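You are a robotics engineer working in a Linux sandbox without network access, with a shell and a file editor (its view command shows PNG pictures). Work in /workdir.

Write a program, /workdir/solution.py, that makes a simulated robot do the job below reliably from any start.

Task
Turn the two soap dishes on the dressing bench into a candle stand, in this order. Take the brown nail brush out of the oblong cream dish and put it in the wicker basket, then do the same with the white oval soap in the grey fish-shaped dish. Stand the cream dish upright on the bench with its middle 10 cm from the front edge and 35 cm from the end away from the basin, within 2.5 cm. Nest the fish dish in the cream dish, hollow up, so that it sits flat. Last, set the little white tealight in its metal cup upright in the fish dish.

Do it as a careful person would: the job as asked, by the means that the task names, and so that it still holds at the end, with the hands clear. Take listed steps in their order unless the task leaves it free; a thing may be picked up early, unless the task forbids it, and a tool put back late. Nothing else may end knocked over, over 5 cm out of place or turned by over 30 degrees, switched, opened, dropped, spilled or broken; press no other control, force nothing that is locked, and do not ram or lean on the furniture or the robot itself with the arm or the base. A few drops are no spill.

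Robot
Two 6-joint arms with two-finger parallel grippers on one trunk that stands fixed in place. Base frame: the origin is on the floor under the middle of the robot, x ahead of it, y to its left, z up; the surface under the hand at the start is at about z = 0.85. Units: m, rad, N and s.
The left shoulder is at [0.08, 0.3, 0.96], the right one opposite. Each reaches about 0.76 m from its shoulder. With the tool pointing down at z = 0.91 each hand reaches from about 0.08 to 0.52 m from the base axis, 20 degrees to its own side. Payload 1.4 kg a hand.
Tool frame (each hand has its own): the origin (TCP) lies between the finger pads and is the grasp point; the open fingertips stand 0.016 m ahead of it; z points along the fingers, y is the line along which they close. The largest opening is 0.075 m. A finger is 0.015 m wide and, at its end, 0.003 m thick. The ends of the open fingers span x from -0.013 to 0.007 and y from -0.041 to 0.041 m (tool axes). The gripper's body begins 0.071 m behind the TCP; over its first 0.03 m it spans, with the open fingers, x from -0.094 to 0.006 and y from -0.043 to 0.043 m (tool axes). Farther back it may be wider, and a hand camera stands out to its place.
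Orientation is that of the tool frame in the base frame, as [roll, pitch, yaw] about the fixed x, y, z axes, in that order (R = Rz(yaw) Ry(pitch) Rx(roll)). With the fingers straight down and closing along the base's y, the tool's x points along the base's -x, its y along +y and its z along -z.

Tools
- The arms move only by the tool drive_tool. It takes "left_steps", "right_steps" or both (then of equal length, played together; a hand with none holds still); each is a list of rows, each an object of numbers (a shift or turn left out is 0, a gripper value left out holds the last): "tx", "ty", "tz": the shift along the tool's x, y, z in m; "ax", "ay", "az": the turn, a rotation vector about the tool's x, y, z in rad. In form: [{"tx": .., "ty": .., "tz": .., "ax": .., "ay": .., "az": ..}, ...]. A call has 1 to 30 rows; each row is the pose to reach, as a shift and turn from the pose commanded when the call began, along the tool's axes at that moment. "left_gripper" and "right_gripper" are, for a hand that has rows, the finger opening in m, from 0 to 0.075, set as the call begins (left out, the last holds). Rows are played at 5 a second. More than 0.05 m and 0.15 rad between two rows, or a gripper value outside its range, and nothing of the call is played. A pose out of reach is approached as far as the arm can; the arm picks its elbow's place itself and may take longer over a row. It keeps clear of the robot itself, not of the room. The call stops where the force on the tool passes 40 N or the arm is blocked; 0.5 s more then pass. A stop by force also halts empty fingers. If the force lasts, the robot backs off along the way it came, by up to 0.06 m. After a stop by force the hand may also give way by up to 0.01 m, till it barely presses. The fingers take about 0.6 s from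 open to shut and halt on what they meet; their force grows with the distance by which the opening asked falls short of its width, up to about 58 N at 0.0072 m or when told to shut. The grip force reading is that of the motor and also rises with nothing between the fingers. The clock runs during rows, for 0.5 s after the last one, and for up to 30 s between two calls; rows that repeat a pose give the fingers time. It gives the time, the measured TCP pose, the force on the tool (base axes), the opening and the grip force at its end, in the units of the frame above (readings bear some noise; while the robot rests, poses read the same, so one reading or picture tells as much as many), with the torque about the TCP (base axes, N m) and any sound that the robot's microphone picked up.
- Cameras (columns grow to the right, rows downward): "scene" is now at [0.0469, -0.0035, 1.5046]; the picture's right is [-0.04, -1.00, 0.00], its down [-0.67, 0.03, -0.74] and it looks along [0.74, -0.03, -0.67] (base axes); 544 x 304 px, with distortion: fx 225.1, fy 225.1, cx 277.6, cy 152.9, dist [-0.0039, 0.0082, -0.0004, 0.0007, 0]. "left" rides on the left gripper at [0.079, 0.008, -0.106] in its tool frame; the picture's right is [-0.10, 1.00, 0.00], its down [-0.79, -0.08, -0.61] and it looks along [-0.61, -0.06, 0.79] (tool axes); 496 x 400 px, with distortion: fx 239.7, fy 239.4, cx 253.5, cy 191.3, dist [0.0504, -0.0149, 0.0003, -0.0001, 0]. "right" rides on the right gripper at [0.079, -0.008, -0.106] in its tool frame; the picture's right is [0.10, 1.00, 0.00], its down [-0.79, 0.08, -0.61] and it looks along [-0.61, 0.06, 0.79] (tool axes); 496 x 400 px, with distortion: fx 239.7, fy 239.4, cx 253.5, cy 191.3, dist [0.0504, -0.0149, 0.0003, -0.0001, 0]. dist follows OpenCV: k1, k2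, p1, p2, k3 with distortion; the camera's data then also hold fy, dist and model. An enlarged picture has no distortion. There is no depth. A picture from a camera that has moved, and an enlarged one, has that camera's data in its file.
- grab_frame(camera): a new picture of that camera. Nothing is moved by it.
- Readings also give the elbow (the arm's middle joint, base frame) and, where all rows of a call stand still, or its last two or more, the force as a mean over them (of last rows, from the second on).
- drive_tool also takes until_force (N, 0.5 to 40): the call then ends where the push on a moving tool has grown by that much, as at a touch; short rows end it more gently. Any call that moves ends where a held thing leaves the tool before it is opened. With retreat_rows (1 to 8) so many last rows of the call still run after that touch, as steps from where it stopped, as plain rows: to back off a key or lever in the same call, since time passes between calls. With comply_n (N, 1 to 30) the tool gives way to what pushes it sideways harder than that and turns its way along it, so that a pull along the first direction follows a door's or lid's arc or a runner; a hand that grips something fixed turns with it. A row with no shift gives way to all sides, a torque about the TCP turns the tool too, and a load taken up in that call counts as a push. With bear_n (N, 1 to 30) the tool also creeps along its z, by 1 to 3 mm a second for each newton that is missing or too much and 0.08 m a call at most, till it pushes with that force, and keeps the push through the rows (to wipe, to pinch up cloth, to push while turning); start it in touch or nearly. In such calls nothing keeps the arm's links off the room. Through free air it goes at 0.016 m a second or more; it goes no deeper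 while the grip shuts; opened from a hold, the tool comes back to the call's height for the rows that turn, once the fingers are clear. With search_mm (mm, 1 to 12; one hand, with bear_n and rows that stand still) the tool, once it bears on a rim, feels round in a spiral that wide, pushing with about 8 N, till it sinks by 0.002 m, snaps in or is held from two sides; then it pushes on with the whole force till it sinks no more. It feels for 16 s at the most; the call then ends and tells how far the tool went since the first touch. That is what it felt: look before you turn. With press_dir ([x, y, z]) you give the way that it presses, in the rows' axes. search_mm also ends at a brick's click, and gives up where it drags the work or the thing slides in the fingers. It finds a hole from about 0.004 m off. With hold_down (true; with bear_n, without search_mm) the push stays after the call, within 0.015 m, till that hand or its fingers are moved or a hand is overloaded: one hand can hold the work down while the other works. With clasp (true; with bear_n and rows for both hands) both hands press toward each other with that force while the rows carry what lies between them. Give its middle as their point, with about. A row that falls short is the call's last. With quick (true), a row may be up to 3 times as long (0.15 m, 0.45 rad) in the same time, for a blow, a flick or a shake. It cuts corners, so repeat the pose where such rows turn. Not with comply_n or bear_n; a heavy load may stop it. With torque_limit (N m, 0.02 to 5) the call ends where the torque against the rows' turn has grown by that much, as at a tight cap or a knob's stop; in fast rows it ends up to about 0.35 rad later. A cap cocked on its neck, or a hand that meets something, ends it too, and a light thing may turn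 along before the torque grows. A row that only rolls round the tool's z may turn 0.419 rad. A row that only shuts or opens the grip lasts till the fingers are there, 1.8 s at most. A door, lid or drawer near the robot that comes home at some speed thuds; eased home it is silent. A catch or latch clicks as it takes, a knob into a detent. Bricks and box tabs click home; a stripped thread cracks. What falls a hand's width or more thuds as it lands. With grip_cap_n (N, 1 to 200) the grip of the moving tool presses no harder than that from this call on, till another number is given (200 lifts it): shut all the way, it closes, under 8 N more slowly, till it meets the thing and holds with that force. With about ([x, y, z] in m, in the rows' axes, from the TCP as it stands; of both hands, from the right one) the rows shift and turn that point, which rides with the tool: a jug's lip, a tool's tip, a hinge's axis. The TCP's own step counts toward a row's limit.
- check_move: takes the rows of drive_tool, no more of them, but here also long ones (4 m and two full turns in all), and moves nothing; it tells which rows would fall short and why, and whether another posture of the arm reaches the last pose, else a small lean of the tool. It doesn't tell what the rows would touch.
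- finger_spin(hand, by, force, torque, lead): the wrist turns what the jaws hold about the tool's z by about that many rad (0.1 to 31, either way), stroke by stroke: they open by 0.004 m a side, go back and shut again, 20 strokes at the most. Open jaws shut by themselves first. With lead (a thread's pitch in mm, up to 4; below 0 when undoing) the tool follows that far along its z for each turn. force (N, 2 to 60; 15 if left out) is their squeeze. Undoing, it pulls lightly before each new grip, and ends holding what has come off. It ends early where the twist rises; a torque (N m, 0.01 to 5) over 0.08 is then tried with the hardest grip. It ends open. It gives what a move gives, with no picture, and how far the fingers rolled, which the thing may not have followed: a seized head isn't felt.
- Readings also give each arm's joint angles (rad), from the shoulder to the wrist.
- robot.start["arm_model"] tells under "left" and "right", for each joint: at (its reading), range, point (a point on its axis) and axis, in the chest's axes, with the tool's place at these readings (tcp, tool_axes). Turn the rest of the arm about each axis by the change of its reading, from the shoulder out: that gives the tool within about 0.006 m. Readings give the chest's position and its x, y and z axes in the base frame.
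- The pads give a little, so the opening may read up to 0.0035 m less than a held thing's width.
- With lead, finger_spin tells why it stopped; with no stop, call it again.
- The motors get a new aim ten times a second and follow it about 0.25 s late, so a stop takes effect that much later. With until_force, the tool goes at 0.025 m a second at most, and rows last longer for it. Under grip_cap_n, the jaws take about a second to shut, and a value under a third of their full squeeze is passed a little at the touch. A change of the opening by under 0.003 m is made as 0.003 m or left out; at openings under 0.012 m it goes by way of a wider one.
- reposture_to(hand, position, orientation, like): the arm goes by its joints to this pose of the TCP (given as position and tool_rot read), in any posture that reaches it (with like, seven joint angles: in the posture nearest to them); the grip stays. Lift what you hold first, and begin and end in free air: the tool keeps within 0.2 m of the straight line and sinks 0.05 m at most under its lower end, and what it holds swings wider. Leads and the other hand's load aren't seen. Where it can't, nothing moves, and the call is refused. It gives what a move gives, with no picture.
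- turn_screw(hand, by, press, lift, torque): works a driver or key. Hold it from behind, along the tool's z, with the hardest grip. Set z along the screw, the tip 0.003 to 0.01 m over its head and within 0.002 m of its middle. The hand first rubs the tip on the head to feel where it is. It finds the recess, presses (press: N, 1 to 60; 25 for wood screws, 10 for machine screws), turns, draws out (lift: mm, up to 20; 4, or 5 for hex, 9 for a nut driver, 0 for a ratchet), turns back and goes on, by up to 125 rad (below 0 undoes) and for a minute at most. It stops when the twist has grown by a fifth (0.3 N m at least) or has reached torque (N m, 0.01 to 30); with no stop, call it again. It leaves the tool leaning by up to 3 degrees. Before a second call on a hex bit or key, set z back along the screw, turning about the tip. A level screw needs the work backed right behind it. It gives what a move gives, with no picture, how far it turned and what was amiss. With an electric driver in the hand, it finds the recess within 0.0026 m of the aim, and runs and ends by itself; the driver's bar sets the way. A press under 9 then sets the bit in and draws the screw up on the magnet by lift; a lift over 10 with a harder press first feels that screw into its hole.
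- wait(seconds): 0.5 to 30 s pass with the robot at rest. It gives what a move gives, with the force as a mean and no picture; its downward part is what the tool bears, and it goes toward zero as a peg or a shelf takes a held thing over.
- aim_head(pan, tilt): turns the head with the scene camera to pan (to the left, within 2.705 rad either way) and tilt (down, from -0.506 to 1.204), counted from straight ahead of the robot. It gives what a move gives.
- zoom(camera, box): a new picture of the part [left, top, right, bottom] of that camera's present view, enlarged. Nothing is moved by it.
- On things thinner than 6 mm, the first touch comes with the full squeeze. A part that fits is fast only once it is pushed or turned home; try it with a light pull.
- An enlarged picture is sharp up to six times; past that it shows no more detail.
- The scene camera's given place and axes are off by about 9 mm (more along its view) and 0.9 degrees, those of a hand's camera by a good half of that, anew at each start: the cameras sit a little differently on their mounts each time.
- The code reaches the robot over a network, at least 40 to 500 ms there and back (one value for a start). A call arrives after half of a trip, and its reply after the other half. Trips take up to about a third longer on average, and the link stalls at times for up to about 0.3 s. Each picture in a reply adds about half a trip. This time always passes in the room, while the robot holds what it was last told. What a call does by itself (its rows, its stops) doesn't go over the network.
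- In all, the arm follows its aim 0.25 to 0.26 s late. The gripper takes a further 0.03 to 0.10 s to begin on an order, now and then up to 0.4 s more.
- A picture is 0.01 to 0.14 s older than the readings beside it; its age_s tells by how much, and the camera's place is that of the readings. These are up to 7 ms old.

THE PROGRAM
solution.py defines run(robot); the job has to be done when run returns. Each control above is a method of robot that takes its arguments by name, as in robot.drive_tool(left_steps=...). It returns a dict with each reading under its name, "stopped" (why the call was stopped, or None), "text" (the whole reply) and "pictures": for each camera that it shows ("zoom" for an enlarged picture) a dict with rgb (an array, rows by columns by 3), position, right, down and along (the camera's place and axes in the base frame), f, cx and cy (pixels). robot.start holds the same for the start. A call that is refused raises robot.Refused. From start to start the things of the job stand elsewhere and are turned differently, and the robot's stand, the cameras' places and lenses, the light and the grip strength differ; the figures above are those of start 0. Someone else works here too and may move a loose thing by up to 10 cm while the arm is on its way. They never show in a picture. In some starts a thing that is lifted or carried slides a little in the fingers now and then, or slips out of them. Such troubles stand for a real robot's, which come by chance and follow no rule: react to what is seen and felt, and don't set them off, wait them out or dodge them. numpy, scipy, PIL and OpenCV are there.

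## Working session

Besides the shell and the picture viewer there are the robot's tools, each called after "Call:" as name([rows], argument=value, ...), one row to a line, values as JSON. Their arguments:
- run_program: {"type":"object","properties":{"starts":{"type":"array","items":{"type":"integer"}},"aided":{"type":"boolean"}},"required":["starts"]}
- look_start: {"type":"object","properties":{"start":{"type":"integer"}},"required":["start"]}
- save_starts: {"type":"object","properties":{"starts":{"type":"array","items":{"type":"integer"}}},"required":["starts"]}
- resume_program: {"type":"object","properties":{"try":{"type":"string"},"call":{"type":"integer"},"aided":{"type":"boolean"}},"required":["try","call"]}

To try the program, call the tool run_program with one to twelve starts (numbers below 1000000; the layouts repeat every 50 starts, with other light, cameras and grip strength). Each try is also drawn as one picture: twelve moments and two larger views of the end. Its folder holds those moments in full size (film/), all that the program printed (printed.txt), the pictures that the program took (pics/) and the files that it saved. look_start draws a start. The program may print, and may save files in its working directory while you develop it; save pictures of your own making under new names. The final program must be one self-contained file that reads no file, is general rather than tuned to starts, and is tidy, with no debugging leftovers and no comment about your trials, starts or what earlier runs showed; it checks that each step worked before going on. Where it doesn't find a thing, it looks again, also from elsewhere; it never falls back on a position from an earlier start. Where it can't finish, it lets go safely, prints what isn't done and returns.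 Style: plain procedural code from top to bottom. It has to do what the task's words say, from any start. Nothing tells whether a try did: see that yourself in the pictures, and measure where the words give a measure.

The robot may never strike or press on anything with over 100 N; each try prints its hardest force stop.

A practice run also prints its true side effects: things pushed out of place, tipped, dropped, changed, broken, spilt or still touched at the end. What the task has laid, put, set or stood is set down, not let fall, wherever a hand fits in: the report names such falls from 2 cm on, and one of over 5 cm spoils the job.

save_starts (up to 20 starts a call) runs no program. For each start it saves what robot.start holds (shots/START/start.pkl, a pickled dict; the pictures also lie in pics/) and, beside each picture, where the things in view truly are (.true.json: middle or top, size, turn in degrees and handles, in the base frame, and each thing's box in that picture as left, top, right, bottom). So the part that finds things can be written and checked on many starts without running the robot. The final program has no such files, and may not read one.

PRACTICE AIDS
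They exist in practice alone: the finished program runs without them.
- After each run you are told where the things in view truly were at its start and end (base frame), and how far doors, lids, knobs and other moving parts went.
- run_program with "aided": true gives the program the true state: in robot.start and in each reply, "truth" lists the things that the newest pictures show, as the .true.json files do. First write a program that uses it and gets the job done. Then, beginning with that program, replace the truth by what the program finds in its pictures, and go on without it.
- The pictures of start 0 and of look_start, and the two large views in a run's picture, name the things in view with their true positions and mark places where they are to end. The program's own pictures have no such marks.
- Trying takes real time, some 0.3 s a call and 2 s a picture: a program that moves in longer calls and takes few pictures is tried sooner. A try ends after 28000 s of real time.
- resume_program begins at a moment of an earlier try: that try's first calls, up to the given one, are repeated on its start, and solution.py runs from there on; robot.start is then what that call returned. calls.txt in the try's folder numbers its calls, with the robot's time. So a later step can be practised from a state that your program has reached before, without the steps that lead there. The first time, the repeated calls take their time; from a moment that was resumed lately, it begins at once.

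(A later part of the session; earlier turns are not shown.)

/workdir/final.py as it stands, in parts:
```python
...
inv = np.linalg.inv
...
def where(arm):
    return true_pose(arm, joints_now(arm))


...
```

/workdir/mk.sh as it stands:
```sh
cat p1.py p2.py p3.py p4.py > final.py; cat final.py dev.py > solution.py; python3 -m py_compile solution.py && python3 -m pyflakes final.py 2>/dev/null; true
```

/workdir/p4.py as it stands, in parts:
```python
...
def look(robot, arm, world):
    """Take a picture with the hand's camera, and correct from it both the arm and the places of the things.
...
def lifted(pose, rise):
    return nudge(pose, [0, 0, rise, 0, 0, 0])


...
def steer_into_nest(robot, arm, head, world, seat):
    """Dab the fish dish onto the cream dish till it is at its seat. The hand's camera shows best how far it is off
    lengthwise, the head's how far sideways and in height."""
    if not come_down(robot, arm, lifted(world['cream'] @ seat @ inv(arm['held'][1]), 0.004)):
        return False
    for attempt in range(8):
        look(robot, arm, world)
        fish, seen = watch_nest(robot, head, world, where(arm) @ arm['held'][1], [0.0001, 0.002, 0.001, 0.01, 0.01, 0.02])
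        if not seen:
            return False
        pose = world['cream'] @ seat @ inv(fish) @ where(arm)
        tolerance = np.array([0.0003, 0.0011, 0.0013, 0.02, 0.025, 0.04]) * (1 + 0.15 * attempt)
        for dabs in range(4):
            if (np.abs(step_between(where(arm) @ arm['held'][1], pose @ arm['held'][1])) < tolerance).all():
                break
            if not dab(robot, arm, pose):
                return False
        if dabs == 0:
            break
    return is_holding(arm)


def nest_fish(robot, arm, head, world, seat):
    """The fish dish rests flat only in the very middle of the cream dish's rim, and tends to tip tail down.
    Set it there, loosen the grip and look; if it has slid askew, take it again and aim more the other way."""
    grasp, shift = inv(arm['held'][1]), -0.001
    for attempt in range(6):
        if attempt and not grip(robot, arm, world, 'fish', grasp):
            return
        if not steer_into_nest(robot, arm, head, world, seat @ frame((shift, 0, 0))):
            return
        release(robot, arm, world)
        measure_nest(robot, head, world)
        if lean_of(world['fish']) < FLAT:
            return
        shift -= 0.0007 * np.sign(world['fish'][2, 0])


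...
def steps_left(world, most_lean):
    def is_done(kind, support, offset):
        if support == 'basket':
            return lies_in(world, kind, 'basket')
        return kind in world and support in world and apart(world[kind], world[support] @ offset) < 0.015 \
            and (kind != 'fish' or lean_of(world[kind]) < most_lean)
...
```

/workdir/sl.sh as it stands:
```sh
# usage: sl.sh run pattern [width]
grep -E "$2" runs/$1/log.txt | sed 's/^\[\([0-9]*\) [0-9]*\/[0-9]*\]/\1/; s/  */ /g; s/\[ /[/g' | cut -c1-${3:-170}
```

```bash
cd /workdir && cat p1.py
```

```text
import collections
import functools

import cv2
import numpy as np
from scipy.spatial.transform import Rotation

BENCH_Z = 0.85

# ---------------------------------------------------------------- poses

def frame(position=(0, 0, 0), rotation=np.eye(3)):
    pose = np.eye(4)
    pose[:3, :3] = rotation
    pose[:3, 3] = position
    return pose


def turn(vector):
    return Rotation.from_rotvec(vector).as_matrix()


def standing(x, y, z, yaw):
    return frame((x, y, z), turn([0, 0, yaw]))


def yaw_of(pose):
    return np.arctan2(pose[1, 0], pose[0, 0])


def lean_of(pose):
    return np.arccos(np.clip(pose[2, 2], -1, 1))


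def apply(pose, points):
    """Points (m x 3) carried by one pose or by a stack of poses."""
    return np.asarray(points) @ np.swapaxes(pose[..., :3, :3], -1, -2) + pose[..., None, :3, 3]


def nudge(pose, step):
    """The pose shifted by step[:3] and turned about its own origin by step[3:], in outer axes."""
    return frame(pose[:3, 3] + step[:3], turn(step[3:]) @ pose[:3, :3])


def step_between(a, b):
    return np.r_[b[:3, 3] - a[:3, 3], Rotation.from_matrix(b[:3, :3] @ a[:3, :3].T).as_rotvec()]


def slopes_of(pose_at, values):
    """How a pose changes with each of the values that it depends on."""
    return np.array([step_between(pose_at(values), pose_at(values + 1e-5 * e)) for e in np.eye(len(values))]).T / 1e-5


def unit(v):
    return v / (np.linalg.norm(v, axis=-1, keepdims=True) + 1e-12)


inv = np.linalg.inv


def cheapest(cost, pool, rounds=30):
    """Refine a pool of trial rows by differential evolution. Gives the cheapest row and its cost."""
    random = np.random.default_rng(0)
    low, high = pool.min(0), pool.max(0)
    costs = cost(pool)
    for _ in range(rounds):
        keep = np.argsort(costs)[:40]
        a, b, c = pool[random.choice(keep, (3, 160))]
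        trial = np.clip(a + (b - c) * random.uniform(0, 0.9, (160, 1)) ** 2
                        + random.normal(0, 0.004, a.shape) * (high - low), low, high)
        pool, costs = np.r_[pool[keep], trial], np.r_[costs[keep], cost(trial)]
    return pool[costs.argmin()], costs.min()


def scatter(ranges, count=3000):
    low, high = np.array(ranges, float).T
    return np.random.default_rng(1).uniform(low, high, (count, len(low)))

# ---------------------------------------------------------------- shapes
# A thing's frame has its origin under its middle, x along its length (the fish's tail at -x) and z up.

EDGE_HEIGHT = dict(cream=0.024, fish=0.029, brush=0.02, soap=0.017, tealight=0.016, basket=0.09)
SYMMETRY = dict(cream=np.pi, fish=2 * np.pi, brush=np.pi, soap=np.pi, tealight=0.0, basket=np.pi)
# From the bottom up: a later thing may lie in an earlier one and hide it.
LAYERS = ('basket', 'cream', 'fish', 'brush', 'soap', 'tealight')
# What holds other things: the height of its floor, and the half length and width within which they lie on it.
FLOORS = dict(basket=(0.008, 0.135, 0.095), cream=(0.010, 0.05, 0.035), fish=(0.004, 0.05, 0.035))
NESTED_HEIGHT = 0.015


def resample(path, count):
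    """Evenly spaced points and tangents along a path."""
    path = np.asarray(path, float)
    length = np.r_[0, np.cumsum(np.linalg.norm(np.diff(path, axis=0), axis=1))]
    at = (np.arange(count) + 0.5) / count * length[-1]
    ahead, behind, points = (np.stack([np.interp(at + d, length, c) for c in path.T], 1) for d in (1e-4, -1e-4, 0))
    return points, unit(ahead - behind)


def oval(a, b, z):
    angle = np.linspace(0, 2 * np.pi, 145)
    return np.c_[a * np.cos(angle), b * np.sin(angle), np.full(145, z)]


def oblong(a, b, radius, z):
    angle = (np.arange(4)[:, None] + np.linspace(0, 1, 10)).ravel() * np.pi / 2
    middle = np.repeat([[1, 1], [-1, 1], [-1, -1], [1, -1]], 10, 0) * [a - radius, b - radius]
    path = np.c_[middle + radius * np.c_[np.cos(angle), np.sin(angle)], np.full(40, z)]
    return np.r_[path, path[:1]]


@functools.lru_cache(None)
def body_parts(kind):
    """Points on the convex parts of a thing's outside, in its own frame."""
    parts = dict(brush=[[oblong(0.048, 0.023, 0.004, 0), oblong(0.047, 0.018, 0.004, 0.027)]],
                 soap=[[oval(0.032 * np.sin(a), 0.023 * np.sin(a), 0.0165 * (1 - np.cos(a))) for a in (0.4, 1, 1.57, 2.3)]],
                 cream=[[oblong(0.055, 0.038, 0.02, 0), oblong(0.0625, 0.045, 0.025, 0.024)]],
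                 fish=[[oval(0.038, 0.027, 0), oval(0.067, 0.0445, 0.029)], [oblong(0.012, 0.024, 0.004, 0.022) - [0.078, 0, 0]]],
                 tealight=[[oval(0.019, 0.019, 0), oval(0.019, 0.019, 0.017)]],
                 basket=[[oblong(0.148, 0.105, 0.033, 0.095)]])[kind]
    return [np.concatenate([resample(ring, 12 if kind in ('soap', 'tealight') else 24)[0] for ring in part]) for part in parts]


def body_points(kind):
    return np.concatenate(body_parts(kind))


def silhouette(points, eye):
    """The outline of a convex cloud of points, anticlockwise as seen from the eye."""
    toward = unit(eye - points.mean(0))
    across = unit(np.cross([0.01, 1, 0.02], toward))
    flat = (points - eye) @ np.c_[across, np.cross(toward, across)] / ((eye - points) @ toward)[:, None]
    hull = cv2.convexHull(flat.astype(np.float32) * 1000, returnPoints=False).ravel()
    return points[np.r_[hull, hull[0]]]


def egg_silhouette(eye):
    radii = np.array([0.0325, 0.0238, 0.0175])
    middle = np.array([0, 0, 0.017])
    away = (eye - middle) / radii
    far = np.linalg.norm(away)
    toward = away / far
    across = unit(np.cross([0.01, 1, 0.02], toward))
    ring = oval(1, 1, 0)[:, :2] @ np.array([across, np.cross(toward, across)])
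    return middle + radii * (toward / far + np.sqrt(1 - 1 / far ** 2) * ring)


def outline(kind, eye):
    """Edges of a thing in its own frame: points, tangents, and two ways in which (brightness, warmth, greenness)
    may change when crossing each edge outward, scaled so that a clear edge gives about 1 a pixel.
    A thick lip shows its edge a little farther out or lower where it faces the eye."""
    if kind == 'cream':
        edges = [(oblong(0.0623, 0.0449, 0.0254, 0.024), 72, [(-30, 0, 0)], (0.0004, 0)),
                 (oblong(0.0593, 0.0419, 0.0224, 0.024), 72, [(30, 0, 0)], (-0.0004, 0))]
    elif kind == 'fish':
        side = np.array([[-0.069, 0.0126, 0.0239], [-0.086, 0.0247, 0.0239]])
        notch = np.array([[-0.0894, 0.019, 0.0239], [-0.0847, 0, 0.0239], [-0.0894, -0.019, 0.0239]])
        bowl = np.r_[oval(0.0667, 0.0445, 0.0295), oval(0.068, 0.0465, 0.0282), oval(0.0648, 0.0445, 0.022),
                     oval(0.06, 0.0412, 0.012), oval(0.054, 0.0338, 0.004)]
        near = np.arctan2(eye[1] * 0.045, eye[0] * 0.068) + np.linspace(-1.2, 1.2, 30)
        edges = [(silhouette(bowl, eye), 90, [(50, 0, -100), (-30, 0, 0)], (0, 0)),
                 (np.c_[0.0653 * np.cos(near), 0.044 * np.sin(near), np.full(30, 0.0307)], 36, [(50, 0, -100)], (0, 0))]
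        edges += [(path, count, [(10, -40, 200)], (0, -0.0023))
                  for path, count in ((side, 9), (notch, 14), (side[::-1] * [1, -1, 1], 9))]
    elif kind == 'brush':
        block = np.r_[oblong(0.047, 0.0178, 0.004, 0.0254), oblong(0.047, 0.0178, 0.004, 0.0128)]
        edges = [(silhouette(block, eye), 72, [(0, -40, 0)], (0, 0))]
    elif kind == 'soap':
        edges = [(egg_silhouette(eye), 56, [(-30, 0, 0)], (0, 0))]
    elif kind == 'tealight':
        edges = [(oval(0.0182, 0.0182, 0.0163), 40, [(-20, 80, 0)], (0, 0.0006))]
    elif kind == 'basket':
        body = np.r_[oblong(0.148, 0.1052, 0.033, 0.093), oblong(0.143, 0.1002, 0.028, 0.1006),
                     oblong(0.1323, 0.0924, 0.0235, 0.0067)]
        edges = [(silhouette(body, eye), 160, [(0, -12, -25)], (0, 0))]
    elif kind == 'bench':
        edges = [([[0, 0, -0.003], [0, -0.8, -0.003]], 120, [(-40, 0, 0)], (0, 0))]
    else:
        finger = np.array([[-0.0352, 0.0375, -0.025], [-0.0086, 0.0375, 0.0135], [0.0047, 0.0375, 0.016],
                           [0.0047, 0.0404, 0.016], [0.006, 0.0442, -0.012], [0.007, 0.0506, -0.03]])
        edges = [(path[i:i + 2], count, [(10, 0, 0)], (0, 0))
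                 for path in (finger[::-1], finger * [1, -1, 1]) for i, count in enumerate((12, 8, 3, 8, 12))]
    parts = []
    for path, count, changes, (out, up) in edges:
        points, tangents = resample(path, count)
        outward = np.cross(tangents, [0, 0, 1])
        facing = np.tanh(3 * np.sum(outward * unit(eye - points), 1))[:, None]
        parts.append((points + facing * (out * outward + [0, 0, up]), tangents,
                      np.tile(changes[0] + changes[-1], (count, 1))))
    return [np.concatenate(column) for column in zip(*parts)]

# ---------------------------------------------------------------- pictures

FINE = (3, 2, 1.5, 0.9)


def make_view(picture):
    """A distortion-free picture as maps of log brightness, warmth and greenness, with its camera."""
    rgb = picture['rgb']
    f, cx, cy = picture['f'], picture['cx'], picture['cy']
    if 'dist' in picture:
        lens = np.array([[f, 0, cx], [0, picture['fy'], cy], [0, 0, 1]])
        rgb = cv2.undistort(rgb, lens, np.array(picture['dist']), None, np.array([[f, 0, cx], [0, f, cy], [0, 0, 1]]))
    red, green, blue = np.moveaxis(np.log(cv2.GaussianBlur(rgb.astype(np.float32), (0, 0), 0.6) + 8), -1, 0)
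    maps = np.dstack([(red + green + blue) / 3, red - blue, green - (red + blue) / 2])
    maps[..., 1:] = cv2.GaussianBlur(maps[..., 1:], (0, 0), 0.8)
    light = maps[..., 0] > np.percentile(maps[..., 0], 50)
    maps -= np.median(maps[light], 0)
    soft = cv2.blur(maps, (5, 5))
    hand = cv2.morphologyEx(((soft[..., 0] < -0.75) & (soft[..., 1] < 0.13)).astype(np.uint8), cv2.MORPH_OPEN,
                            np.ones((3, 3), np.uint8))
    count, label, stats, _ = cv2.connectedComponentsWithStats(hand)
    hand = (hand > 0) & (stats[label, cv2.CC_STAT_AREA] > 1500)
    free = 1 - cv2.dilate((hand | (rgb.max(2) == 0)).astype(np.uint8), np.ones((11, 11), np.uint8))
    u, _, vt = np.linalg.svd(np.c_[picture['right'], picture['down'], picture['along']])
    return dict(rgb=rgb, maps=maps, free=free.astype(np.float32), f=f, centre=np.array([cx, cy]),
                pose=frame(picture['position'], u @ vt))


def project(view, points, pose=None):
    local = apply(inv(view['pose'] if pose is None else pose), points)
    return view['centre'] + view['f'] * local[..., :2] / np.maximum(local[..., 2:], 1e-3)


def sample(image, pixels):
    pixels = np.clip(pixels, -100, 5000).astype(np.float32)
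    flat = pixels.reshape(-1, pixels.shape[-2] if pixels.ndim > 2 else 1, 2)
    values = cv2.remap(image, flat, None, cv2.INTER_LINEAR)
    return values.reshape(pixels.shape[:-1] + image.shape[2:])


def blanked(view, things):
    """The view without the parts that the given things, as (kind, pose), cover."""
    free = view['free'].copy()
    for kind, pose in things:
        for part in body_parts(kind):
            if apply(inv(view['pose']) @ pose, part)[:, 2].min() > 0.01:
                hull = cv2.convexHull(np.int32(np.clip(project(view, apply(pose, part)), -2000, 2000)))
                cv2.fillConvexPoly(free, hull, 0)
                cv2.polylines(free, [hull], True, 0, 5)
    return dict(view, free=free)


def find_edges(view, kind, pose, reach):
    """For each point of a thing's outline, the edges that the picture shows across it within reach pixels."""
    camera = view['pose']
    points, tangents, change = outline(kind, apply(inv(pose), [camera[:3, 3]])[0])
    points, tangents = apply(pose, points), tangents @ pose[:3, :3].T
    pixels = project(view, points, camera)
    along = unit(project(view, points + 1e-4 * tangents, camera) - pixels)
    normal = np.c_[-along[:, 1], along[:, 0]]
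    offsets = np.arange(-reach - 1.5, reach + 1.6, 0.5)
    line = pixels[:, None] + offsets[:, None] * normal[:, None]
    profile = sum(sample(view['maps'], line + k * along[:, None]) for k in (-1.3, 0, 1.3)) / 3
    slope = np.einsum('njc,nkc->njk', profile[:, 3:] - profile[:, :-3], change.reshape(-1, 2, 3)).max(2) / 1.5
    before, here, after = slope[:, :-2], slope[:, 1:-1], slope[:, 2:]
    peak = (here > before) & (here >= after) & (here > 0)
    where = offsets[1:-4] + 0.75 + 0.25 * np.where(peak, (after - before) / (2 * here - before - after + 1e-9), 0)
    free = sample(view['free'], line[:, 2:-3]) > 0.99
    strength = np.where(peak & free, here ** 2 / (here ** 2 + 0.25), 0)
    local = apply(inv(camera), points)
    seen = free[:, free.shape[1] // 2] & (local[:, 2] > 0.03)
    pull = view['f'] / local[:, 2:] * np.c_[normal, -np.sum(normal * local[:, :2], 1) / local[:, 2]]
    return dict(points=points, pull=pull @ camera[:3, :3].T, where=where, strength=strength * seen[:, None],
                seen=seen, pixels=pixels, normal=normal)


def edges_of_all(view, kinds, poses, reach):
    """The edges at each thing's outline, but for what lies on it. The first pose is the camera's."""
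    view, things = dict(view, pose=poses[0]), list(zip(kinds, poses[1:]))
    return [find_edges(blanked(view, [thing for thing in things if kind in LAYERS[:3] and thing[0] in LAYERS[LAYERS.index(kind) + 1:]]),
                       kind, pose, reach) for kind, pose in things]


def match_of(edges):
    """How well an outline lies on edges (0 to 1), and what share of it is in view."""
    hits = (edges['strength'] * np.exp(-edges['where'] ** 2 / 2.0)).max(1)
    return hits.sum() / max(edges['seen'].sum(), 0.3 * len(hits)), edges['seen'].mean()


def fit(view, things, camera_spread=None, start=None, widths=(6, 3, 1.5, 0.9)):
    """Move things, and the camera if its covariance is given, till their outlines lie on the picture's edges.
    things: list of (kind, expected pose, six standard deviations). Gives the poses, camera first,
    each thing's match and the camera's remaining covariance."""
    expected = [view['pose']] + [pose for _, pose, _ in things]
    slack = np.concatenate([np.zeros(6)] + [s for _, _, s in things])
    prior = np.diag(1 / np.maximum(slack, 1e-6) ** 2)
    if camera_spread is not None:
        prior[:6, :6] = inv(camera_spread + 1e-12 * np.eye(6))
    kinds, poses = [kind for kind, _, _ in things], list(expected if start is None else start)
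    for width in widths:
        rows, wheres, strengths = [], [], []
        for i, edges in enumerate(edges_of_all(view, kinds, poses, np.ceil(2.5 * width)), 1):
            row = np.zeros((len(edges['pull']), len(slack)))
            for k, sign in ((0, -1), (i, 1)):
                arm = edges['points'] - poses[k][:3, 3]
                row[:, 6 * k:6 * k + 6] = sign * np.c_[edges['pull'], np.cross(arm, edges['pull'])]
            rows.append(row * edges['seen'][:, None])
            wheres.append(edges['where'])
            strengths.append(edges['strength'])
        rows, where, strength = np.concatenate(rows), np.concatenate(wheres), np.concatenate(strengths)
        drift = np.concatenate([step_between(a, b) for a, b in zip(expected, poses)])
        step = np.zeros(len(slack))
        for _ in range(8):
            weight = strength ** 2 * np.exp(-(where - (rows @ step)[:, None]) ** 2 / (2 * width ** 2))
            weight /= (weight.sum(1, keepdims=True) + 0.15) * (1.5 + width ** 2)
            normal = rows.T @ (rows * weight.sum(1)[:, None]) + prior
            step = np.linalg.solve(normal, rows.T @ (weight * where).sum(1) - prior @ drift)
        poses = [nudge(pose, step[6 * k:6 * k + 6]) for k, pose in enumerate(poses)]
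    return poses, [match_of(edges) for edges in edges_of_all(view, kinds, poses, 3)], inv(normal)[:6, :6]


def plan_view(view, low, high, z, pitch):
    """The picture laid flat on the plane at height z: maps and visibility over a grid of x and y."""
    xs, ys = np.arange(low[0], high[0], pitch), np.arange(low[1], high[1], pitch)
    grid = np.dstack(np.meshgrid(xs, ys, [z], indexing='ij'))
    pixels = project(view, grid)
    return xs, ys, sample(view['maps'], pixels), sample(view['free'], pixels) > 0.99


def has_colour(view, kind, pose):
    """Whether the picture has the thing's own brightness, warmth and greenness where it would be."""
    patches = dict(
        cream=[(oblong(0.056, 0.039, 0.02, 0.022), (-1.0, -0.02, 0.012), (0.1, 0.16, 0.06))],
        fish=[(oval(0.058, 0.038, 0.025), (-1.0, -0.06, 0.002), (0.15, 0.1, 0.02)),
              (oval(0.004, 0.008, 0.026) + [-0.078, 0, 0], (-0.9, 0.0, -0.04), (0.1, 0.16, -0.004))],
        brush=[(oblong(0.035, 0.01, 0.005, 0.026), (-1.3, 0.12, 0.01), (-0.1, 0.3, 0.048)),
               (oblong(0.06, 0.034, 0.01, 0.02), (-1.2, -0.1, -0.1), (0.4, 0.2, 0.045))],
        soap=[(oval(0.015, 0.01, 0.025), (-0.25, -0.1, -0.014), (0.6, 0.03, 0.006))],
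        tealight=[(oval(0.011, 0.011, 0.016), (-0.35, -0.2, -0.025), (0.6, -0.05, -0.002))],
        basket=[(oblong(0.14, 0.098, 0.03, 0.095), (-1.2, 0.25, 0.03), (0.1, 0.7, 0.12))])[kind]
    for path, low, high in patches:
        pixels = project(view, apply(pose, resample(path, 40)[0]))
        free = sample(view['free'], pixels) > 0.99
        if free.sum() > 5:
            colour = np.median(sample(view['maps'], pixels[free]), 0)
            if (colour < low).any() or (colour > high).any():
                return False
    return True


def edge_finder(maps, free):
    """Gives a function that maps where a picture has an edge of a given direction and change of colour."""
    slopes = np.gradient(cv2.GaussianBlur(maps, (0, 0), 0.8), axis=(0, 1))
    not_wicker = cv2.blur(maps[..., 1], (7, 7)) < 0.27

    @functools.lru_cache(None)
    def response(sector, change, wicker, width):
        if len(change) > 3:
            return np.maximum(response(sector, change[:3], wicker, width), response(sector, change[3:], wicker, width))
        first, second = (slope @ np.float32(change) for slope in slopes)
        across = np.maximum(first * np.cos(sector * np.pi / 8) + second * np.sin(sector * np.pi / 8), 0)
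        strength = free * (wicker | not_wicker) * across ** 4 / (first ** 2 + second ** 2 + 0.1) ** 2
        return cv2.blur(cv2.dilate(np.float32(strength), np.ones((3, 3), np.uint8)), (width, width))
    return response


def sectors_of(normals):
    return np.round(np.arctan2(normals[:, 1], normals[:, 0]) / np.pi * 8).astype(int) % 16


def search(view, kind, foot, low, high, keep=4):
    """Look for a thing standing at height foot anywhere in a rectangle. Gives the best match and its pose."""
    pitch, margin = (0.004, 60) if kind == 'basket' else (0.0015, 70)
    z = foot + EDGE_HEIGHT[kind]
    xs, ys, maps, free = plan_view(view, np.array(low) - margin * pitch, np.array(high) + margin * pitch, z, pitch)
    response = edge_finder(maps, cv2.erode(free.astype(np.uint8), np.ones((5, 5), np.uint8)))
    eye, middle = view['pose'][:3, 3], (np.array(low) + high) / 2
    rows, columns = len(xs) - 2 * margin, len(ys) - 2 * margin
    best, best_yaw = np.full((rows, columns), -1.0), np.zeros((rows, columns))
    for yaw in np.arange(0, SYMMETRY[kind] + 0.01, np.radians(7.5)):
        pose = standing(*middle, foot, yaw)
        points, tangents, changes = (part[::2] for part in outline(kind, apply(inv(pose), [eye])[0]))
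        rays = [apply(pose, points + k * tangents) - eye for k in (0, 1e-4)]
        flat, ahead = (eye[:2] + ray[:, :2] * (z - eye[2]) / ray[:, 2:] for ray in rays)
        cells = np.clip(np.round((flat - middle) / pitch).astype(int) + margin, 0, 2 * margin)
        total = sum(response(sector, tuple(change), kind == 'basket', 3)[i:i + rows, j:j + columns]
                    for (i, j), sector, change in zip(cells, (sectors_of(ahead - flat) - 4) % 16, changes))
        best_yaw[total > best] = yaw
        best = np.maximum(best, total)
    found = []
    for _ in range(keep):
        i, j = np.unravel_index(best.argmax(), best.shape)
        guess = standing(xs[i + margin], ys[j + margin], foot, best_yaw[i, j])
        best[max(i - 6, 0):i + 7, max(j - 6, 0):j + 7] = -1
        slack = sliding(kind, 0.02) + [0, 0, 0.007, 0, 0, 0]
        poses, [(match, seen)], _ = fit(view, [(kind, guess, slack)], widths=(4, 2.5, 1.5, 0.9))
        found.append((match * min(1, seen / 0.8) * has_colour(view, kind, poses[1]), poses[1]))
    return max(found, key=lambda hit: hit[0])


def sliding(kind, distance):
    """The slack of a thing that stands upright and may lie that far from where it is expected."""
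    return np.array([distance, distance, 0, 0, 0, 10 * distance if SYMMETRY[kind] else 0])


def likeliest_camera(view, things, spread):
    """The camera's pose, within its spread, from which the things' outlines meet the most edges."""
    response = edge_finder(view['maps'], view['free'])
    height, width = view['free'].shape
    points, keys = [], []
    for kind, pose, _ in things:
        edges = find_edges(view, kind, pose, 1)
        changes = outline(kind, apply(inv(pose), [view['pose'][:3, 3]])[0])[2]
        near = (np.abs(edges['pixels'] - view['centre']) < (0.6 * width, 0.6 * height)).all(1)
        points += list(edges['points'][near][::2])
        keys += [(sector, tuple(change), kind == 'basket', 5) for sector, change
                 in zip(sectors_of(edges['normal'][near, ::-1])[::2], changes[near][::2])]
    if not points:
        return view['pose']
    root = np.linalg.cholesky(spread)

    def cost(draws):
        steps = draws @ root.T
        local = (np.array(points) - view['pose'][:3, 3] - steps[:, None, :3]) @ turn(steps[:, 3:]) @ view['pose'][:3, :3]
        pixels = view['centre'] + view['f'] * local[..., :2] / np.maximum(local[..., 2:], 0.01)
        columns, rows = np.clip(np.round(pixels), 0, (width - 1, height - 1)).astype(int).T
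        return 0.4 * np.sum(draws ** 2, 1) - sum(response(*key)[row, column] for key, row, column in zip(keys, rows, columns))
    return nudge(view['pose'], root @ cheapest(cost, np.random.default_rng(2).normal(0, 1.1, (10000, 6)))[0])


def locate(view, kind, pose, slack, pivot):
    """The pose of a thing that may have shifted, and turned about a pivot, by the six standard deviations; and its match."""
    swing = np.block([[np.eye(3), np.cross(view['pose'][:3, 3] - pivot, np.eye(3))], [np.zeros((3, 3)), np.eye(3)]]) * slack
    things, found = [(kind, pose, np.zeros(6))], []
    starts = [nudge(view['pose'], swing @ draw) for draw in np.random.default_rng(3).normal(0, 0.4, (8, 6))]
    for start in [view['pose'], likeliest_camera(view, things, swing @ swing.T)] + starts:
        poses, [(match, _)], _ = fit(view, things, swing @ swing.T, [start, pose], FINE)
        surprise = np.sum(np.linalg.solve(swing, step_between(view['pose'], poses[0])) ** 2)
        found.append((match - 0.006 * surprise, match, view['pose'] @ inv(poses[0]) @ pose))
    return max(found, key=lambda hit: hit[0])[:0:-1]


def straight_steps(slope, stations, middle, slants):
    """For each row of a slope map, the step that shows along most of a straight line through it, and the line's slant."""
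    steps = []
    for slant in slants:
        cuts = np.array([np.roll(slope[:, j], -int(round(slant * (j - middle)))) for j in stations])
        count = np.isfinite(cuts).sum(0)
        typical = np.take_along_axis(np.sort(cuts, 0), (0.3 * count).astype(int)[None], 0)[0]
        steps.append(np.where(count > 0.5 * len(stations), typical, 0))
    step = np.max(steps, 0)
    return step * (step == cv2.dilate(step, np.ones((15, 1)))[:, 0]), slants[np.argmax(steps, 0)]


def find_bench_corner(view, beyond):
    """The corner of the bench top between its front edge and the end away from the basin,
    as a frame with x pointing to the back. The end lies at a y over beyond. None if either edge does not show."""
    pitch = 0.001
    xs, ys, maps, free = plan_view(view, (0.15, -0.2), (0.95, 0.65), BENCH_Z - 0.002, pitch)
    light = np.where(free, cv2.GaussianBlur(maps[..., 0], (0, 0), 1.2), np.nan)
    step, slant = straight_steps(np.gradient(light, axis=0), range(0, 500, 4), 250, np.arange(-0.1, 0.1, 0.004))
    fronts = np.flatnonzero((step > 0.012) & (xs < 0.6))
    if not len(fronts):
        return None
    i = fronts[-1]
    yaw = -np.arctan(slant[i])
    light[cv2.dilate(maps[..., 1], np.ones((9, 9))) > 0.2] = np.nan
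    step, _ = straight_steps(-np.gradient(light, axis=1).T, range(i + 15, min(i + 380, len(xs)), 3), i,
                             np.tan(yaw) + np.arange(-0.032, 0.033, 0.004))
    ends = np.flatnonzero((step > 0.007) & (ys > beyond))
    if not len(ends):
        return None
    return standing(xs[i] + slant[i] * (ys[ends[0]] - ys[250]), ys[ends[0]] + 0.004, BENCH_Z, yaw)
```

```bash
cd /workdir && python3 - <<'E'
s=open('p4.py').read()
s=s.replace("""    for attempt in range(8):
        look(robot, arm, world)
        fish, seen""","""    for attempt in range(6):
        look(robot, arm, world)
        fish, seen""")
s=s.replace("""        pose = world['cream'] @ seat @ inv(fish) @ where(arm)
        tolerance = np.array([0.0003, 0.0011, 0.0013, 0.02, 0.025, 0.04]) * (1 + 0.15 * attempt)""","""        pose = lifted(world['cream'] @ seat @ inv(fish) @ where(arm), 0.001)
        tolerance = np.array([0.0003, 0.0011, 0.0013, 0.02, 0.025, 0.04]) * (1 + 0.2 * attempt)""")
s=s.replace("grasp, shift = inv(arm['held'][1]), -0.001\n    for attempt in range(6):","grasp, shift = inv(arm['held'][1]), -0.0004\n    for attempt in range(4):")
s=s.replace("shift -= 0.0007 * np.sign","shift -= 0.0005 * np.sign")
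s=s.replace("world[support] @ offset) < 0.015","world[support] @ offset) < 0.018")
open('p4.py','w').write(s)
E
sh mk.sh
```

```text
(no output)
```

Call:
run_program(starts=[101,112,105,108], aided=true)

```text
start 101: the program ran to its end; ended at 470 s after 198 calls; force stops 0; side effects: none; picture: runs/021_start101/film.png
truly, at the start (base frame, m): worn nail brush middle [0.51, -0.03, 0.876], turned 180.0 degrees; guest basket top [0.7, 0.11, 0.858], turned -90.0 degrees; guest soap middle [0.51, 0.25, 0.871], turned -180.0 degrees; soap dish middle [0.51, -0.03, 0.862], turned 180.0 degrees; dressing bench top top [0.79, -0.31, 0.85], turned -180.0 degrees; fish soap dish middle [0.499, 0.25, 0.865], turned 180.0 degrees; soap dish top [0.51, -0.03, 0.86], turned 180.0 degrees; tealight middle [0.573, -0.164, 0.858], turned -85.0 degrees; spa dish top [0.51, 0.25, 0.854], turned 180.0 degrees; bench top left drawer middle [0.624, 0.221, 0.634], slid to 0.0 (shut 0.0, open 0.43); guest basket middle [0.7, 0.11, 0.9], turned -90.0 degrees; comb middle [0.79, -0.44, 0.852], turned 174.0 degrees
truly, at the end (base frame, m): worn nail brush middle [0.688, 0.178, 0.871], turned 177.0 degrees; guest basket top [0.7, 0.11, 0.858], turned -90.0 degrees; guest soap middle [0.736, 0.088, 0.875], turned 106.0 degrees; soap dish middle [0.502, 0.112, 0.862], turned 179.0 degrees; dressing bench top top [0.79, -0.31, 0.85], turned -180.0 degrees; fish soap dish middle [0.491, 0.113, 0.88], turned 180.0 degrees; soap dish top [0.502, 0.112, 0.86], turned 179.0 degrees; tealight middle [0.503, 0.113, 0.877], turned -23.0 degrees; spa dish top [0.502, 0.113, 0.869], turned 180.0 degrees; towel warmer switch middle [0.528, 0.68, 0.834], turned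 to -7.0 degrees (shut -7.0, open 7.0)
truly, parts that move: bench top left drawer slides from 0 (shut) to 430 (open) mm: 0 at the start, 0 to 0 on the way, 0 at the end; towel warmer switch turns from -7 (shut) to 7 (open) degrees: -7 at the start, -7 to -7 on the way, -7 at the end; towel warmer door turns from 0 (shut) to 110 (open) degrees: 0 at the start, 0 to 0 on the way, 0 at the end; linen cupboard left door turns from 0 (shut) to 100 (open) degrees: 0 at the start, 0 to 0 on the way, 0 at the end

start 112: the program ran to its end; ended at 394 s after 189 calls; force stops 0; side effects: none; picture: runs/021_start112/film.png
truly, at the start (base frame, m): worn nail brush middle [0.51, -0.13, 0.876], turned 180.0 degrees; guest basket top [0.7, 0.01, 0.858], turned -90.0 degrees; guest soap middle [0.51, 0.15, 0.871], turned -180.0 degrees; soap dish middle [0.51, -0.13, 0.862], turned 180.0 degrees; fish soap dish middle [0.499, 0.15, 0.865], turned 180.0 degrees; soap dish top [0.51, -0.13, 0.86], turned 180.0 degrees; tealight middle [0.596, -0.321, 0.858], turned -68.0 degrees; spa dish top [0.51, 0.15, 0.854], turned 180.0 degrees; bench top left drawer middle [0.624, 0.121, 0.634], slid to 0.0 (shut 0.0, open 0.43); guest basket middle [0.7, 0.01, 0.9], turned -90.0 degrees; linen cupboard left door middle [0.434, -0.255, 0.449], turned to 0.0 degrees (shut 0.0, open 100.0); face cloth middle [0.839, -0.316, 0.853], its own corners [[0.997, -0.161, 0.853], [0.695, -0.158, 0.853], [0.687, -0.462, 0.853], [0.989, -0.464, 0.853]], 100% lying open
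truly, at the end (base frame, m): worn nail brush middle [0.686, 0.056, 0.871], turned -178.0 degrees; guest basket top [0.7, 0.01, 0.858], turned -90.0 degrees; guest soap middle [0.689, -0.066, 0.875], turned -178.0 degrees; soap dish middle [0.503, 0.008, 0.862], turned 174.0 degrees; dressing bench top top [0.79, -0.41, 0.85], turned -180.0 degrees; fish soap dish middle [0.493, 0.01, 0.88], turned 175.0 degrees; soap dish top [0.503, 0.008, 0.86], turned 174.0 degrees; tealight middle [0.503, 0.011, 0.877], turned -5.0 degrees; spa dish top [0.504, 0.009, 0.869], turned 175.0 degrees; towel warmer switch middle [0.528, 0.58, 0.834], turned to -7.0 degrees (shut -7.0, open 7.0); towel warmer door middle [0.527, 0.729, 0.999], turned to 0.0 degrees (shut 0.0, open 110.0)
truly, parts that move: bench top left drawer slides from 0 (shut) to 430 (open) mm: 0 at the start, 0 to 0 on the way, 0 at the end; linen cupboard left door turns from 0 (shut) to 100 (open) degrees: 0 at the start, 0 to 0 on the way, 0 at the end; towel warmer door turns from 0 (shut) to 110 (open) degrees: 0 at the start, 0 to 0 on the way, 0 at the end; towel warmer switch turns from -7 (shut) to 7 (open) degrees: -7 at the start, -7 to -7 on the way, -7 at the end

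start 105: the program did not end by itself; ended at 304 s after 130 calls; force stops 0; side effects: spa dish is still touched; picture: runs/021_start105/film.png
truly, at the start (base frame, m): worn nail brush middle [0.41, -0.08, 0.876], turned 180.0 degrees; guest basket top [0.624, 0.058, 0.858], turned 84.0 degrees; guest soap middle [0.41, 0.2, 0.871], turned -180.0 degrees; soap dish middle [0.41, -0.08, 0.862], turned 180.0 degrees; dressing bench top top [0.69, -0.36, 0.85], turned -180.0 degrees; fish soap dish middle [0.399, 0.2, 0.865], turned 180.0 degrees; soap dish top [0.41, -0.08, 0.86], turned 180.0 degrees; tealight middle [0.493, -0.292, 0.858], turned 15.0 degrees; spa dish top [0.41, 0.2, 0.854], turned 180.0 degrees; bench top left drawer middle [0.524, 0.171, 0.634], slid to 0.0 (shut 0.0, open 0.43); guest basket middle [0.624, 0.058, 0.9], turned 84.0 degrees; face cloth middle [0.739, -0.266, 0.853], its own corners [[0.897, -0.111, 0.853], [0.595, -0.108, 0.853], [0.587, -0.412, 0.853], [0.889, -0.414, 0.853]], 100% lying open; hairbrush middle [0.7, -0.591, 0.87], turned -168.0 degrees
truly, at the end (base frame, m): worn nail brush middle [0.64, 0.037, 0.871], turned 97.0 degrees; guest basket top [0.624, 0.058, 0.858], turned 84.0 degrees; guest soap middle [0.653, 0.129, 0.875], turned 97.0 degrees; soap dish middle [0.398, 0.064, 0.862], turned 178.0 degrees; dressing bench top top [0.69, -0.36, 0.85], turned -180.0 degrees; fish soap dish middle [0.387, 0.065, 0.88], turned 178.0 degrees; soap dish top [0.398, 0.064, 0.86], turned 178.0 degrees; tealight middle [0.493, -0.292, 0.858], turned 15.0 degrees; spa dish top [0.397, 0.065, 0.869], turned 178.0 degrees; guest basket middle [0.624, 0.058, 0.9], turned 84.0 degrees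; bench top left drawer middle [0.524, 0.171, 0.634], slid to 0.0 (shut 0.0, open 0.43)
truly, parts that move: bench top left drawer slides from 0 (shut) to 430 (open) mm: 0 at the start, 0 to 0 on the way, 0 at the end; towel warmer switch turns from -7 (shut) to 7 (open) degrees: -7 at the start, -7 to -7 on the way, -7 at the end; towel warmer door turns from 0 (shut) to 110 (open) degrees: 0 at the start, 0 to 0 on the way, 0 at the end; linen cupboard left door turns from 0 (shut) to 100 (open) degrees: 0 at the start, 0 to 0 on the way, 0 at the end

start 108: the program ran to its end; ended at 1052 s after 421 calls; force stops 0; side effects: none; picture: runs/021_start108/film.png
truly, at the start (base frame, m): worn nail brush middle [0.51, -0.08, 0.876], turned 180.0 degrees; guest basket top [0.7, 0.06, 0.858], turned -90.0 degrees; guest soap middle [0.51, 0.2, 0.871], turned -180.0 degrees; soap dish middle [0.51, -0.08, 0.862], turned 180.0 degrees; dressing bench top top [0.79, -0.36, 0.85], turned -180.0 degrees; fish soap dish middle [0.499, 0.2, 0.865], turned 180.0 degrees; soap dish top [0.51, -0.08, 0.86], turned 180.0 degrees; tealight middle [0.528, -0.283, 0.858], turned 124.0 degrees; spa dish top [0.51, 0.2, 0.854], turned 180.0 degrees; bench top left drawer middle [0.624, 0.171, 0.634], slid to 0.0 (shut 0.0, open 0.43); guest basket middle [0.7, 0.06, 0.9], turned -90.0 degrees; comb middle [0.79, -0.49, 0.852], turned 174.0 degrees; face cloth middle [0.839, -0.266, 0.853], its own corners [[0.997, -0.111, 0.853], [0.695, -0.108, 0.853], [0.687, -0.412, 0.853], [0.989, -0.414, 0.853]], 100% lying open; linen cupboard left door middle [0.434, -0.205, 0.449], turned to 0.0 degrees (shut 0.0, open 100.0)
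truly, at the end (base frame, m): worn nail brush middle [0.679, 0.103, 0.871], turned 174.0 degrees; guest basket top [0.7, 0.06, 0.858], turned -90.0 degrees; guest soap middle [0.705, -0.002, 0.875], turned -168.0 degrees; soap dish middle [0.501, 0.061, 0.862], turned 178.0 degrees; dressing bench top top [0.79, -0.36, 0.85], turned -180.0 degrees; fish soap dish middle [0.491, 0.06, 0.88], turned 179.0 degrees; soap dish top [0.501, 0.061, 0.86], turned 178.0 degrees; tealight middle [0.504, 0.06, 0.877], turned -171.0 degrees; spa dish top [0.501, 0.061, 0.869], turned 179.0 degrees; towel warmer switch middle [0.528, 0.63, 0.834], turned to -7.0 degrees (shut -7.0, open 7.0)
truly, parts that move: bench top left drawer slides from 0 (shut) to 430 (open) mm: 0 at the start, 0 to 0 on the way, 0 at the end; linen cupboard left door turns from 0 (shut) to 100 (open) degrees: 0 at the start, 0 to 0 on the way, 0 at the end; towel warmer switch turns from -7 (shut) to 7 (open) degrees: -7 at the start, -7 to -7 on the way, -7 at the end; towel warmer door turns from 0 (shut) to 110 (open) degrees: 0 at the start, 0 to 0 on the way, 0 at the end
Not done: nest the fish dish flat in the cream dish
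```

```bash
cd /workdir; for r in 021_start101 021_start112; do echo == $r; sh sl.sh $r 'MOVE|PICK|RELEASE|!!|SEEK|FAILED|end |watch|Trace|Error|inbasket' 150; done; cat runs/021_start105/printed.txt | tail -5; tail -5 runs/021_start105/log.txt | cut -c1-200
```

```text
== 021_start101
9 MOVE brush left basket [0.0, 0.0] 1.27
20 PICK brush True 0.0354
33 RELEASE 0.049
43 inbasket brush True
43 MOVE soap left basket [0.0, 0.0] 2.96
53 PICK soap True 0.0452
65 RELEASE 0.0592
75 inbasket soap True
75 MOVE cream right bench [0.1, -0.35] 0.27
85 PICK cream True 0.0034
95 RELEASE 0.0173
104 MOVE fish left cream [0.0, 0.0] 0.55
114 PICK fish True 0.0034
117 !! drive_tool stopped in row 6 (left hand): the held thing left the tool; the commanded pose is now the measured one []
117 PUT FAILED 0.0
118 RELEASE 0.0139
127 MOVE fish left cream [0.0, 0.0] 0.86
137 PICK fish True 0.0034
146 watch 0.79 True was [-0.6 1. 18.1] [-0.2 -0.5 0.6] now [-0.8 -1.2 17.1] [0.3 -0. -0.8] true [-1. -1. 17.] t0 y0.0
150 watch 0.76 True was [-0.9 1.9 17.4] [-0.6 -0.3 1.3] now [-1.1 -0.9 16.2] [-0.2 0.2 -0.4] true [0. 0. 16.] t1 y0.0
156 watch 0.79 True was [-0.5 3. 19.5] [-0.6 0. 1.4] now [-0.6 0.5 18.4] [-0.1 0.3 0.2] true [0. 1. 18.] t0 y0.0
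160 watch 0.76 True was [-0.3 2.8 16.6] [-0.6 -0.2 1.3] now [-0.5 0.4 15.8] [-0.2 0.2 0.1] true [0. 1. 15.] t0 y1.0
161 RELEASE 0.0173
162 watch 0.77 True was [-0.3 2.8 14. ] [0. 0. 1.3] now [-0.3 0.7 14.1] [0.3 0.6 -0.1] true [0. 1. 15.] t0 y1.0
171 watch 0.77 True was [-0.4 1.1 14. ] [0. 0. -0.2] now [-0.1 0.7 14.3] [-0.2 0.2 0.5] true [0. 1. 15.] t0 y1.0
171 MOVE tealight right fish [0.0, 0.0] 2.05
180 PICK tealight True 0.0371
188 RELEASE 0.0513
198 watch 0.79 True was [-0.3 1. 14. ] [0. 0. 2.5] now [-0.4 1. 14.5] [1.3 0.5 -0.1] true [0. 1. 15.] t1 y1.0
198 end 1978s real
== 021_start112
9 MOVE brush left basket [0.0, 0.0] 1.57
20 PICK brush True 0.0354
31 RELEASE 0.0493
41 inbasket brush True
41 MOVE soap left basket [0.0, 0.0] 3.25
53 PICK soap True 0.0451
65 RELEASE 0.0591
75 inbasket soap True
75 MOVE cream right bench [0.1, -0.35] 0.21
85 PICK cream True 0.0034
96 RELEASE 0.0175
104 MOVE fish left cream [0.0, 0.0] 0.54
114 PICK fish True 0.0034
124 watch 0.70 True was [-2.2 2.1 18.5] [0.2 -0.1 1.5] now [-2.2 -0. 17.6] [0.3 0. 1.8] true [-1. -1. 17.] t0 y0.0
130 watch 0.71 True was [-1.2 -0.2 18.9] [-0.3 -0.8 0.3] now [-1.1 -2.8 17.8] [-0.1 -0.9 -1.4] true [-1. -3. 17.] t0 y-1.0
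133 watch 0.71 True was [-1.3 2.4 18.8] [-0. -0.8 0.9] now [-1.6 0.1 18. ] [0.4 -0.4 0.6] true [0. -1. 16.] t0 y-1.0
139 watch 0.74 True was [-1.2 2.5 18. ] [-1.4 -0.6 1.5] now [-1.4 -0.6 17.2] [-1.2 -0.1 1.4] true [0. -1. 15.] t2 y1.0
143 watch 0.72 True was [-0.8 4.1 17.8] [-1.1 -1.2 2.3] now [-1.2 0.9 17.1] [-0.9 -0.4 2.1] true [1. 1. 15.] t2 y2.0
146 watch 0.73 True was [-0.9 4.3 17.7] [-1. -1.1 2.4] now [-1.2 0.8 17.2] [-0.9 -0.5 1.5] true [0. 1. 15.] t2 y1.0
151 RELEASE 0.0175
152 watch 0.73 True was [0.8 3.5 14. ] [0. 0. 1.] now [0.7 1.1 14.2] [-1. -0.2 -0.2] true [1. 1. 15.] t2 y1.0
163 watch 0.73 True was [0.5 1.8 14. ] [0. 0. 0.6] now [0.7 1.5 14.3] [-1.1 -0.4 0.6] true [1. 1. 15.] t2 y1.0
163 MOVE tealight right fish [0.0, 0.0] 1.34
172 PICK tealight True 0.037
180 RELEASE 0.0512
189 watch 0.73 True was [0.7 1.9 14. ] [0. 0. 3.6] now [0.8 1.6 14.3] [0.2 -0.3 0.5] true [1. 1. 15.] t1 y1.0
189 end 1848s real
[126 294/590]    dab [-1.5 -0.7  0.5 -0.5  1.  -0.5]
[127 297/598]    dab [-0.3 -0.8  1.2 -0.3  0.8 -0.3]
[128 297/605] look left tcp (380.0 110.2 896.1 y177 l160.1) corr [0.8 0.5 0.1 0.  0.  0.1] bas 0.63/0 tea 0.96/0 ben 0.36/0 cre 0.52/0
[128 297/605]     held 0.83 [-0.  -0.  -0.2  0.1 -0.1  0. ] (380.6 67.9 867.4 y-3 l0.7) fish true [0.388, 0.065, 0.881] yaw 178.0 tilt 1 foot 0.865
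[129 297/612]   watch 0.74 True was [ 0.5  0.3 17.4] [-0.7  0.1 -0.7] now [ 0.2 -0.2 17.6] [-0.5  0.8 -0.3] true [ 1.  0. 16.] t1 y0.0
```

```bash
cd /workdir && ls -la runs/021_start105 | grep -v pkl; cat runs/021_start105/printed.txt | tail; tail -4 runs/021_start105/calls.txt | cut -c1-300; ls -la --time-style=full-iso runs/021_start10[158]/log.txt runs/021_start112/log.txt; tail -1 runs/021_start108/log.txt; free -m; df -h /workdir /tmp | cat; du -sh runs/021*; du -sh runs
```

```text
total 71104
drwxr-xr-x  4 agent agent    4096 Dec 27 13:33 .
drwxr-xr-x 29 agent agent    4096 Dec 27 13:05 ..
-rw-r--r--  1 agent agent    2717 Jan  1  1970 calls.txt
drwxr-xr-x  2 agent agent    4096 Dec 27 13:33 film
-rw-r--r--  1 agent agent 1247412 Jan  1  1970 film.png
-rw-r--r--  1 agent agent    8652 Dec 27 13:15 log.txt
drwxr-xr-x  2 agent agent    4096 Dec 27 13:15 pics
-rw-r--r--  1 agent agent       0 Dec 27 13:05 printed.txt
-rw-r--r--  1 agent agent   74233 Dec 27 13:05 solution.py
127 296.8 s drive_tool
128 297.2 s grab_frame
129 299.8 s zoom
130 303.5 s drive_tool
-rw-r--r-- 1 agent agent 12689 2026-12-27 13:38:30.884412175 +0000 runs/021_start101/log.txt
-rw-r--r-- 1 agent agent  8652 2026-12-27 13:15:45.140244611 +0000 runs/021_start105/log.txt
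-rw-r--r-- 1 agent agent 27479 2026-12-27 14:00:05.614100398 +0000 runs/021_start108/log.txt
-rw-r--r-- 1 agent agent 12387 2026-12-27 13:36:20.911169876 +0000 runs/021_start112/log.txt
[421 1047/3272] end 3272s real
               total        used        free      shared  buff/cache   available
Mem:            3984         341        3204          13         658        3642
Swap:              0           0           0
Filesystem      Size  Used Avail Use% Mounted on
/dev/vda        252G  3.0G   79G   4% /
/dev/vda        252G  3.0G   79G   4% /
118M	runs/021_start101
83M	runs/021_start105
250M	runs/021_start108
113M	runs/021_start112
1.4G	runs
```

```bash
cd /workdir && sh sl.sh 021_start108 'MOVE|PICK|RELEASE|!!|SEEK|FAILED|end |watch|Trace|Error' 130
```

```text
9 MOVE brush left basket [0.0, 0.0] 1.34
20 PICK brush True 0.0355
32 RELEASE 0.0495
42 MOVE soap left basket [0.0, 0.0] 2.94
52 PICK soap True 0.0452
57 PUT FAILED 0.0452
64 RELEASE 0.0592
73 MOVE soap left basket [0.0, 0.0] 1.52
83 PICK soap True 0.0452
96 RELEASE 0.0592
106 MOVE cream right bench [0.1, -0.35] 0.23
116 PICK cream True 0.0035
124 RELEASE 0.0175
132 MOVE fish left cream [0.0, 0.0] 0.53
142 PICK fish True 0.0035
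151 watch 0.75 True was [0. 0.4 19. ] [-0.2 -0. 0.4] now [-0. -1.3 17.7] [0.2 0. 0.2] true [0. -2. 18.] t0 y-1.0
157 watch 0.72 True was [-0.5 0.4 17.1] [-0.4 -0.1 0.3] now [-0.6 -1.5 15.5] [0. -0.1 -0. ] true [-1. -2. 16.] t0 y-1.0
163 watch 0.73 True was [-0. 2.8 17.1] [0. -0.7 1.7] now [-0.2 -0.2 16.1] [-0.2 -0.4 1. ] true [-1. -1. 16.] t0 y-1.0
164 RELEASE 0.0175
165 watch 0.77 True was [-0. 2.8 14. ] [0. 0. 1.7] now [-0.7 0.7 13.9] [1.2 1.2 -0.3] true [0. 0. 15.] t0 y-1.0
176 watch 0.78 True was [-1.3 1.6 14. ] [0. 0. 2.1] now [-0.6 0.1 14.5] [0.6 0.7 -0.7] true [0. 0. 15.] t0 y-1.0
176 MOVE tealight right fish [0.0, 0.0] 1.68
185 PICK tealight True 0.037
195 RELEASE 0.051
205 watch 0.75 True was [0.1 -3.4 14. ] [0. 0. 1.5] now [2.7 -4.8 13.2] [0.7 -2.2 -1.8] true [5. -7. 13.] t6 y-3.0
205 MOVE tealight right bench [0.1, -0.6500000000000001] 5.42
218 PICK tealight True 0.0372
227 RELEASE 0.0512
236 watch 0.77 True was [3.4 -0.9 14. ] [0. 0. 0.8] now [2.4 -2.9 11.4] [-3.5 -2.7 -1.7] true [2. -4. 13.] t7 y-3.0
236 MOVE fish right bench [0.1, -0.7100000000000002] 0.53
246 PICK fish True 0.0035
254 RELEASE 0.0175
262 MOVE cream left bench [0.1, -0.35] 0.36
273 PICK cream True 0.0035
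283 RELEASE 0.0175
293 MOVE fish right cream [0.0, 0.0] 0.88
304 PICK fish True 0.0035
313 watch 0.78 True was [-2.8 -1.3 18.6] [0. -0. 0.3] now [-2.9 0.5 17.8] [-0.1 0.2 -0.3] true [-2. 0. 18.] t1 y0.0
319 watch 0.77 True was [-0.1 -1. 19.5] [-0.1 -0.8 -1.3] now [-0.4 0.7 18.9] [-0.1 -0.2 -0.8] true [0. 0. 18.] t1 y0.0
323 watch 0.77 True was [-0.2 -2.3 16.2] [-0.2 -1. -0.7] now [-0.4 -0.8 16.2] [-0.3 -0.5 -0.4] true [0. -1. 15.] t1 y1.0
324 RELEASE 0.0175
325 watch 0.77 True was [-0.2 -2.3 14. ] [0. 0. -0.7] now [-0.3 -0. 14.3] [0.3 0.4 -0.2] true [0. -1. 15.] t1 y1.0
334 watch 0.77 True was [-0.4 -0.2 14. ] [0. 0. -0.5] now [-0. -0.5 14.3] [0.3 0.2 -0.4] true [0. -1. 15.] t1 y1.0
334 MOVE tealight right fish [0.0, 0.0] 2.35
343 PICK tealight True 0.037
351 RELEASE 0.051
361 watch 0.77 True was [-0.5 -1.3 14. ] [0. 0. 2.6] now [0.3 -0.2 14.2] [3.3 0.1 -0.1] true [1. 0. 15.] t4 y1.0
361 MOVE tealight left bench [0.1, -0.15000000000000002] 1.27
372 PICK tealight True 0.0372
382 RELEASE 0.0512
392 watch 0.76 True was [0.1 0.2 14. ] [0. 0. -0.1] now [0.7 -0.3 13.7] [2.3 -0.2 0.1] true [1. 0. 15.] t3 y1.0
392 MOVE tealight left fish [0.0, 0.0] 1.06
402 PICK tealight True 0.0372
410 RELEASE 0.0512
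421 watch 0.74 True was [0.5 -1.2 14. ] [0. 0. 2.] now [1.3 -0.1 12.9] [5.3 -0.1 -0.4] true [0. 0. 15.] t6 y1.0
421 end 3272s real
```

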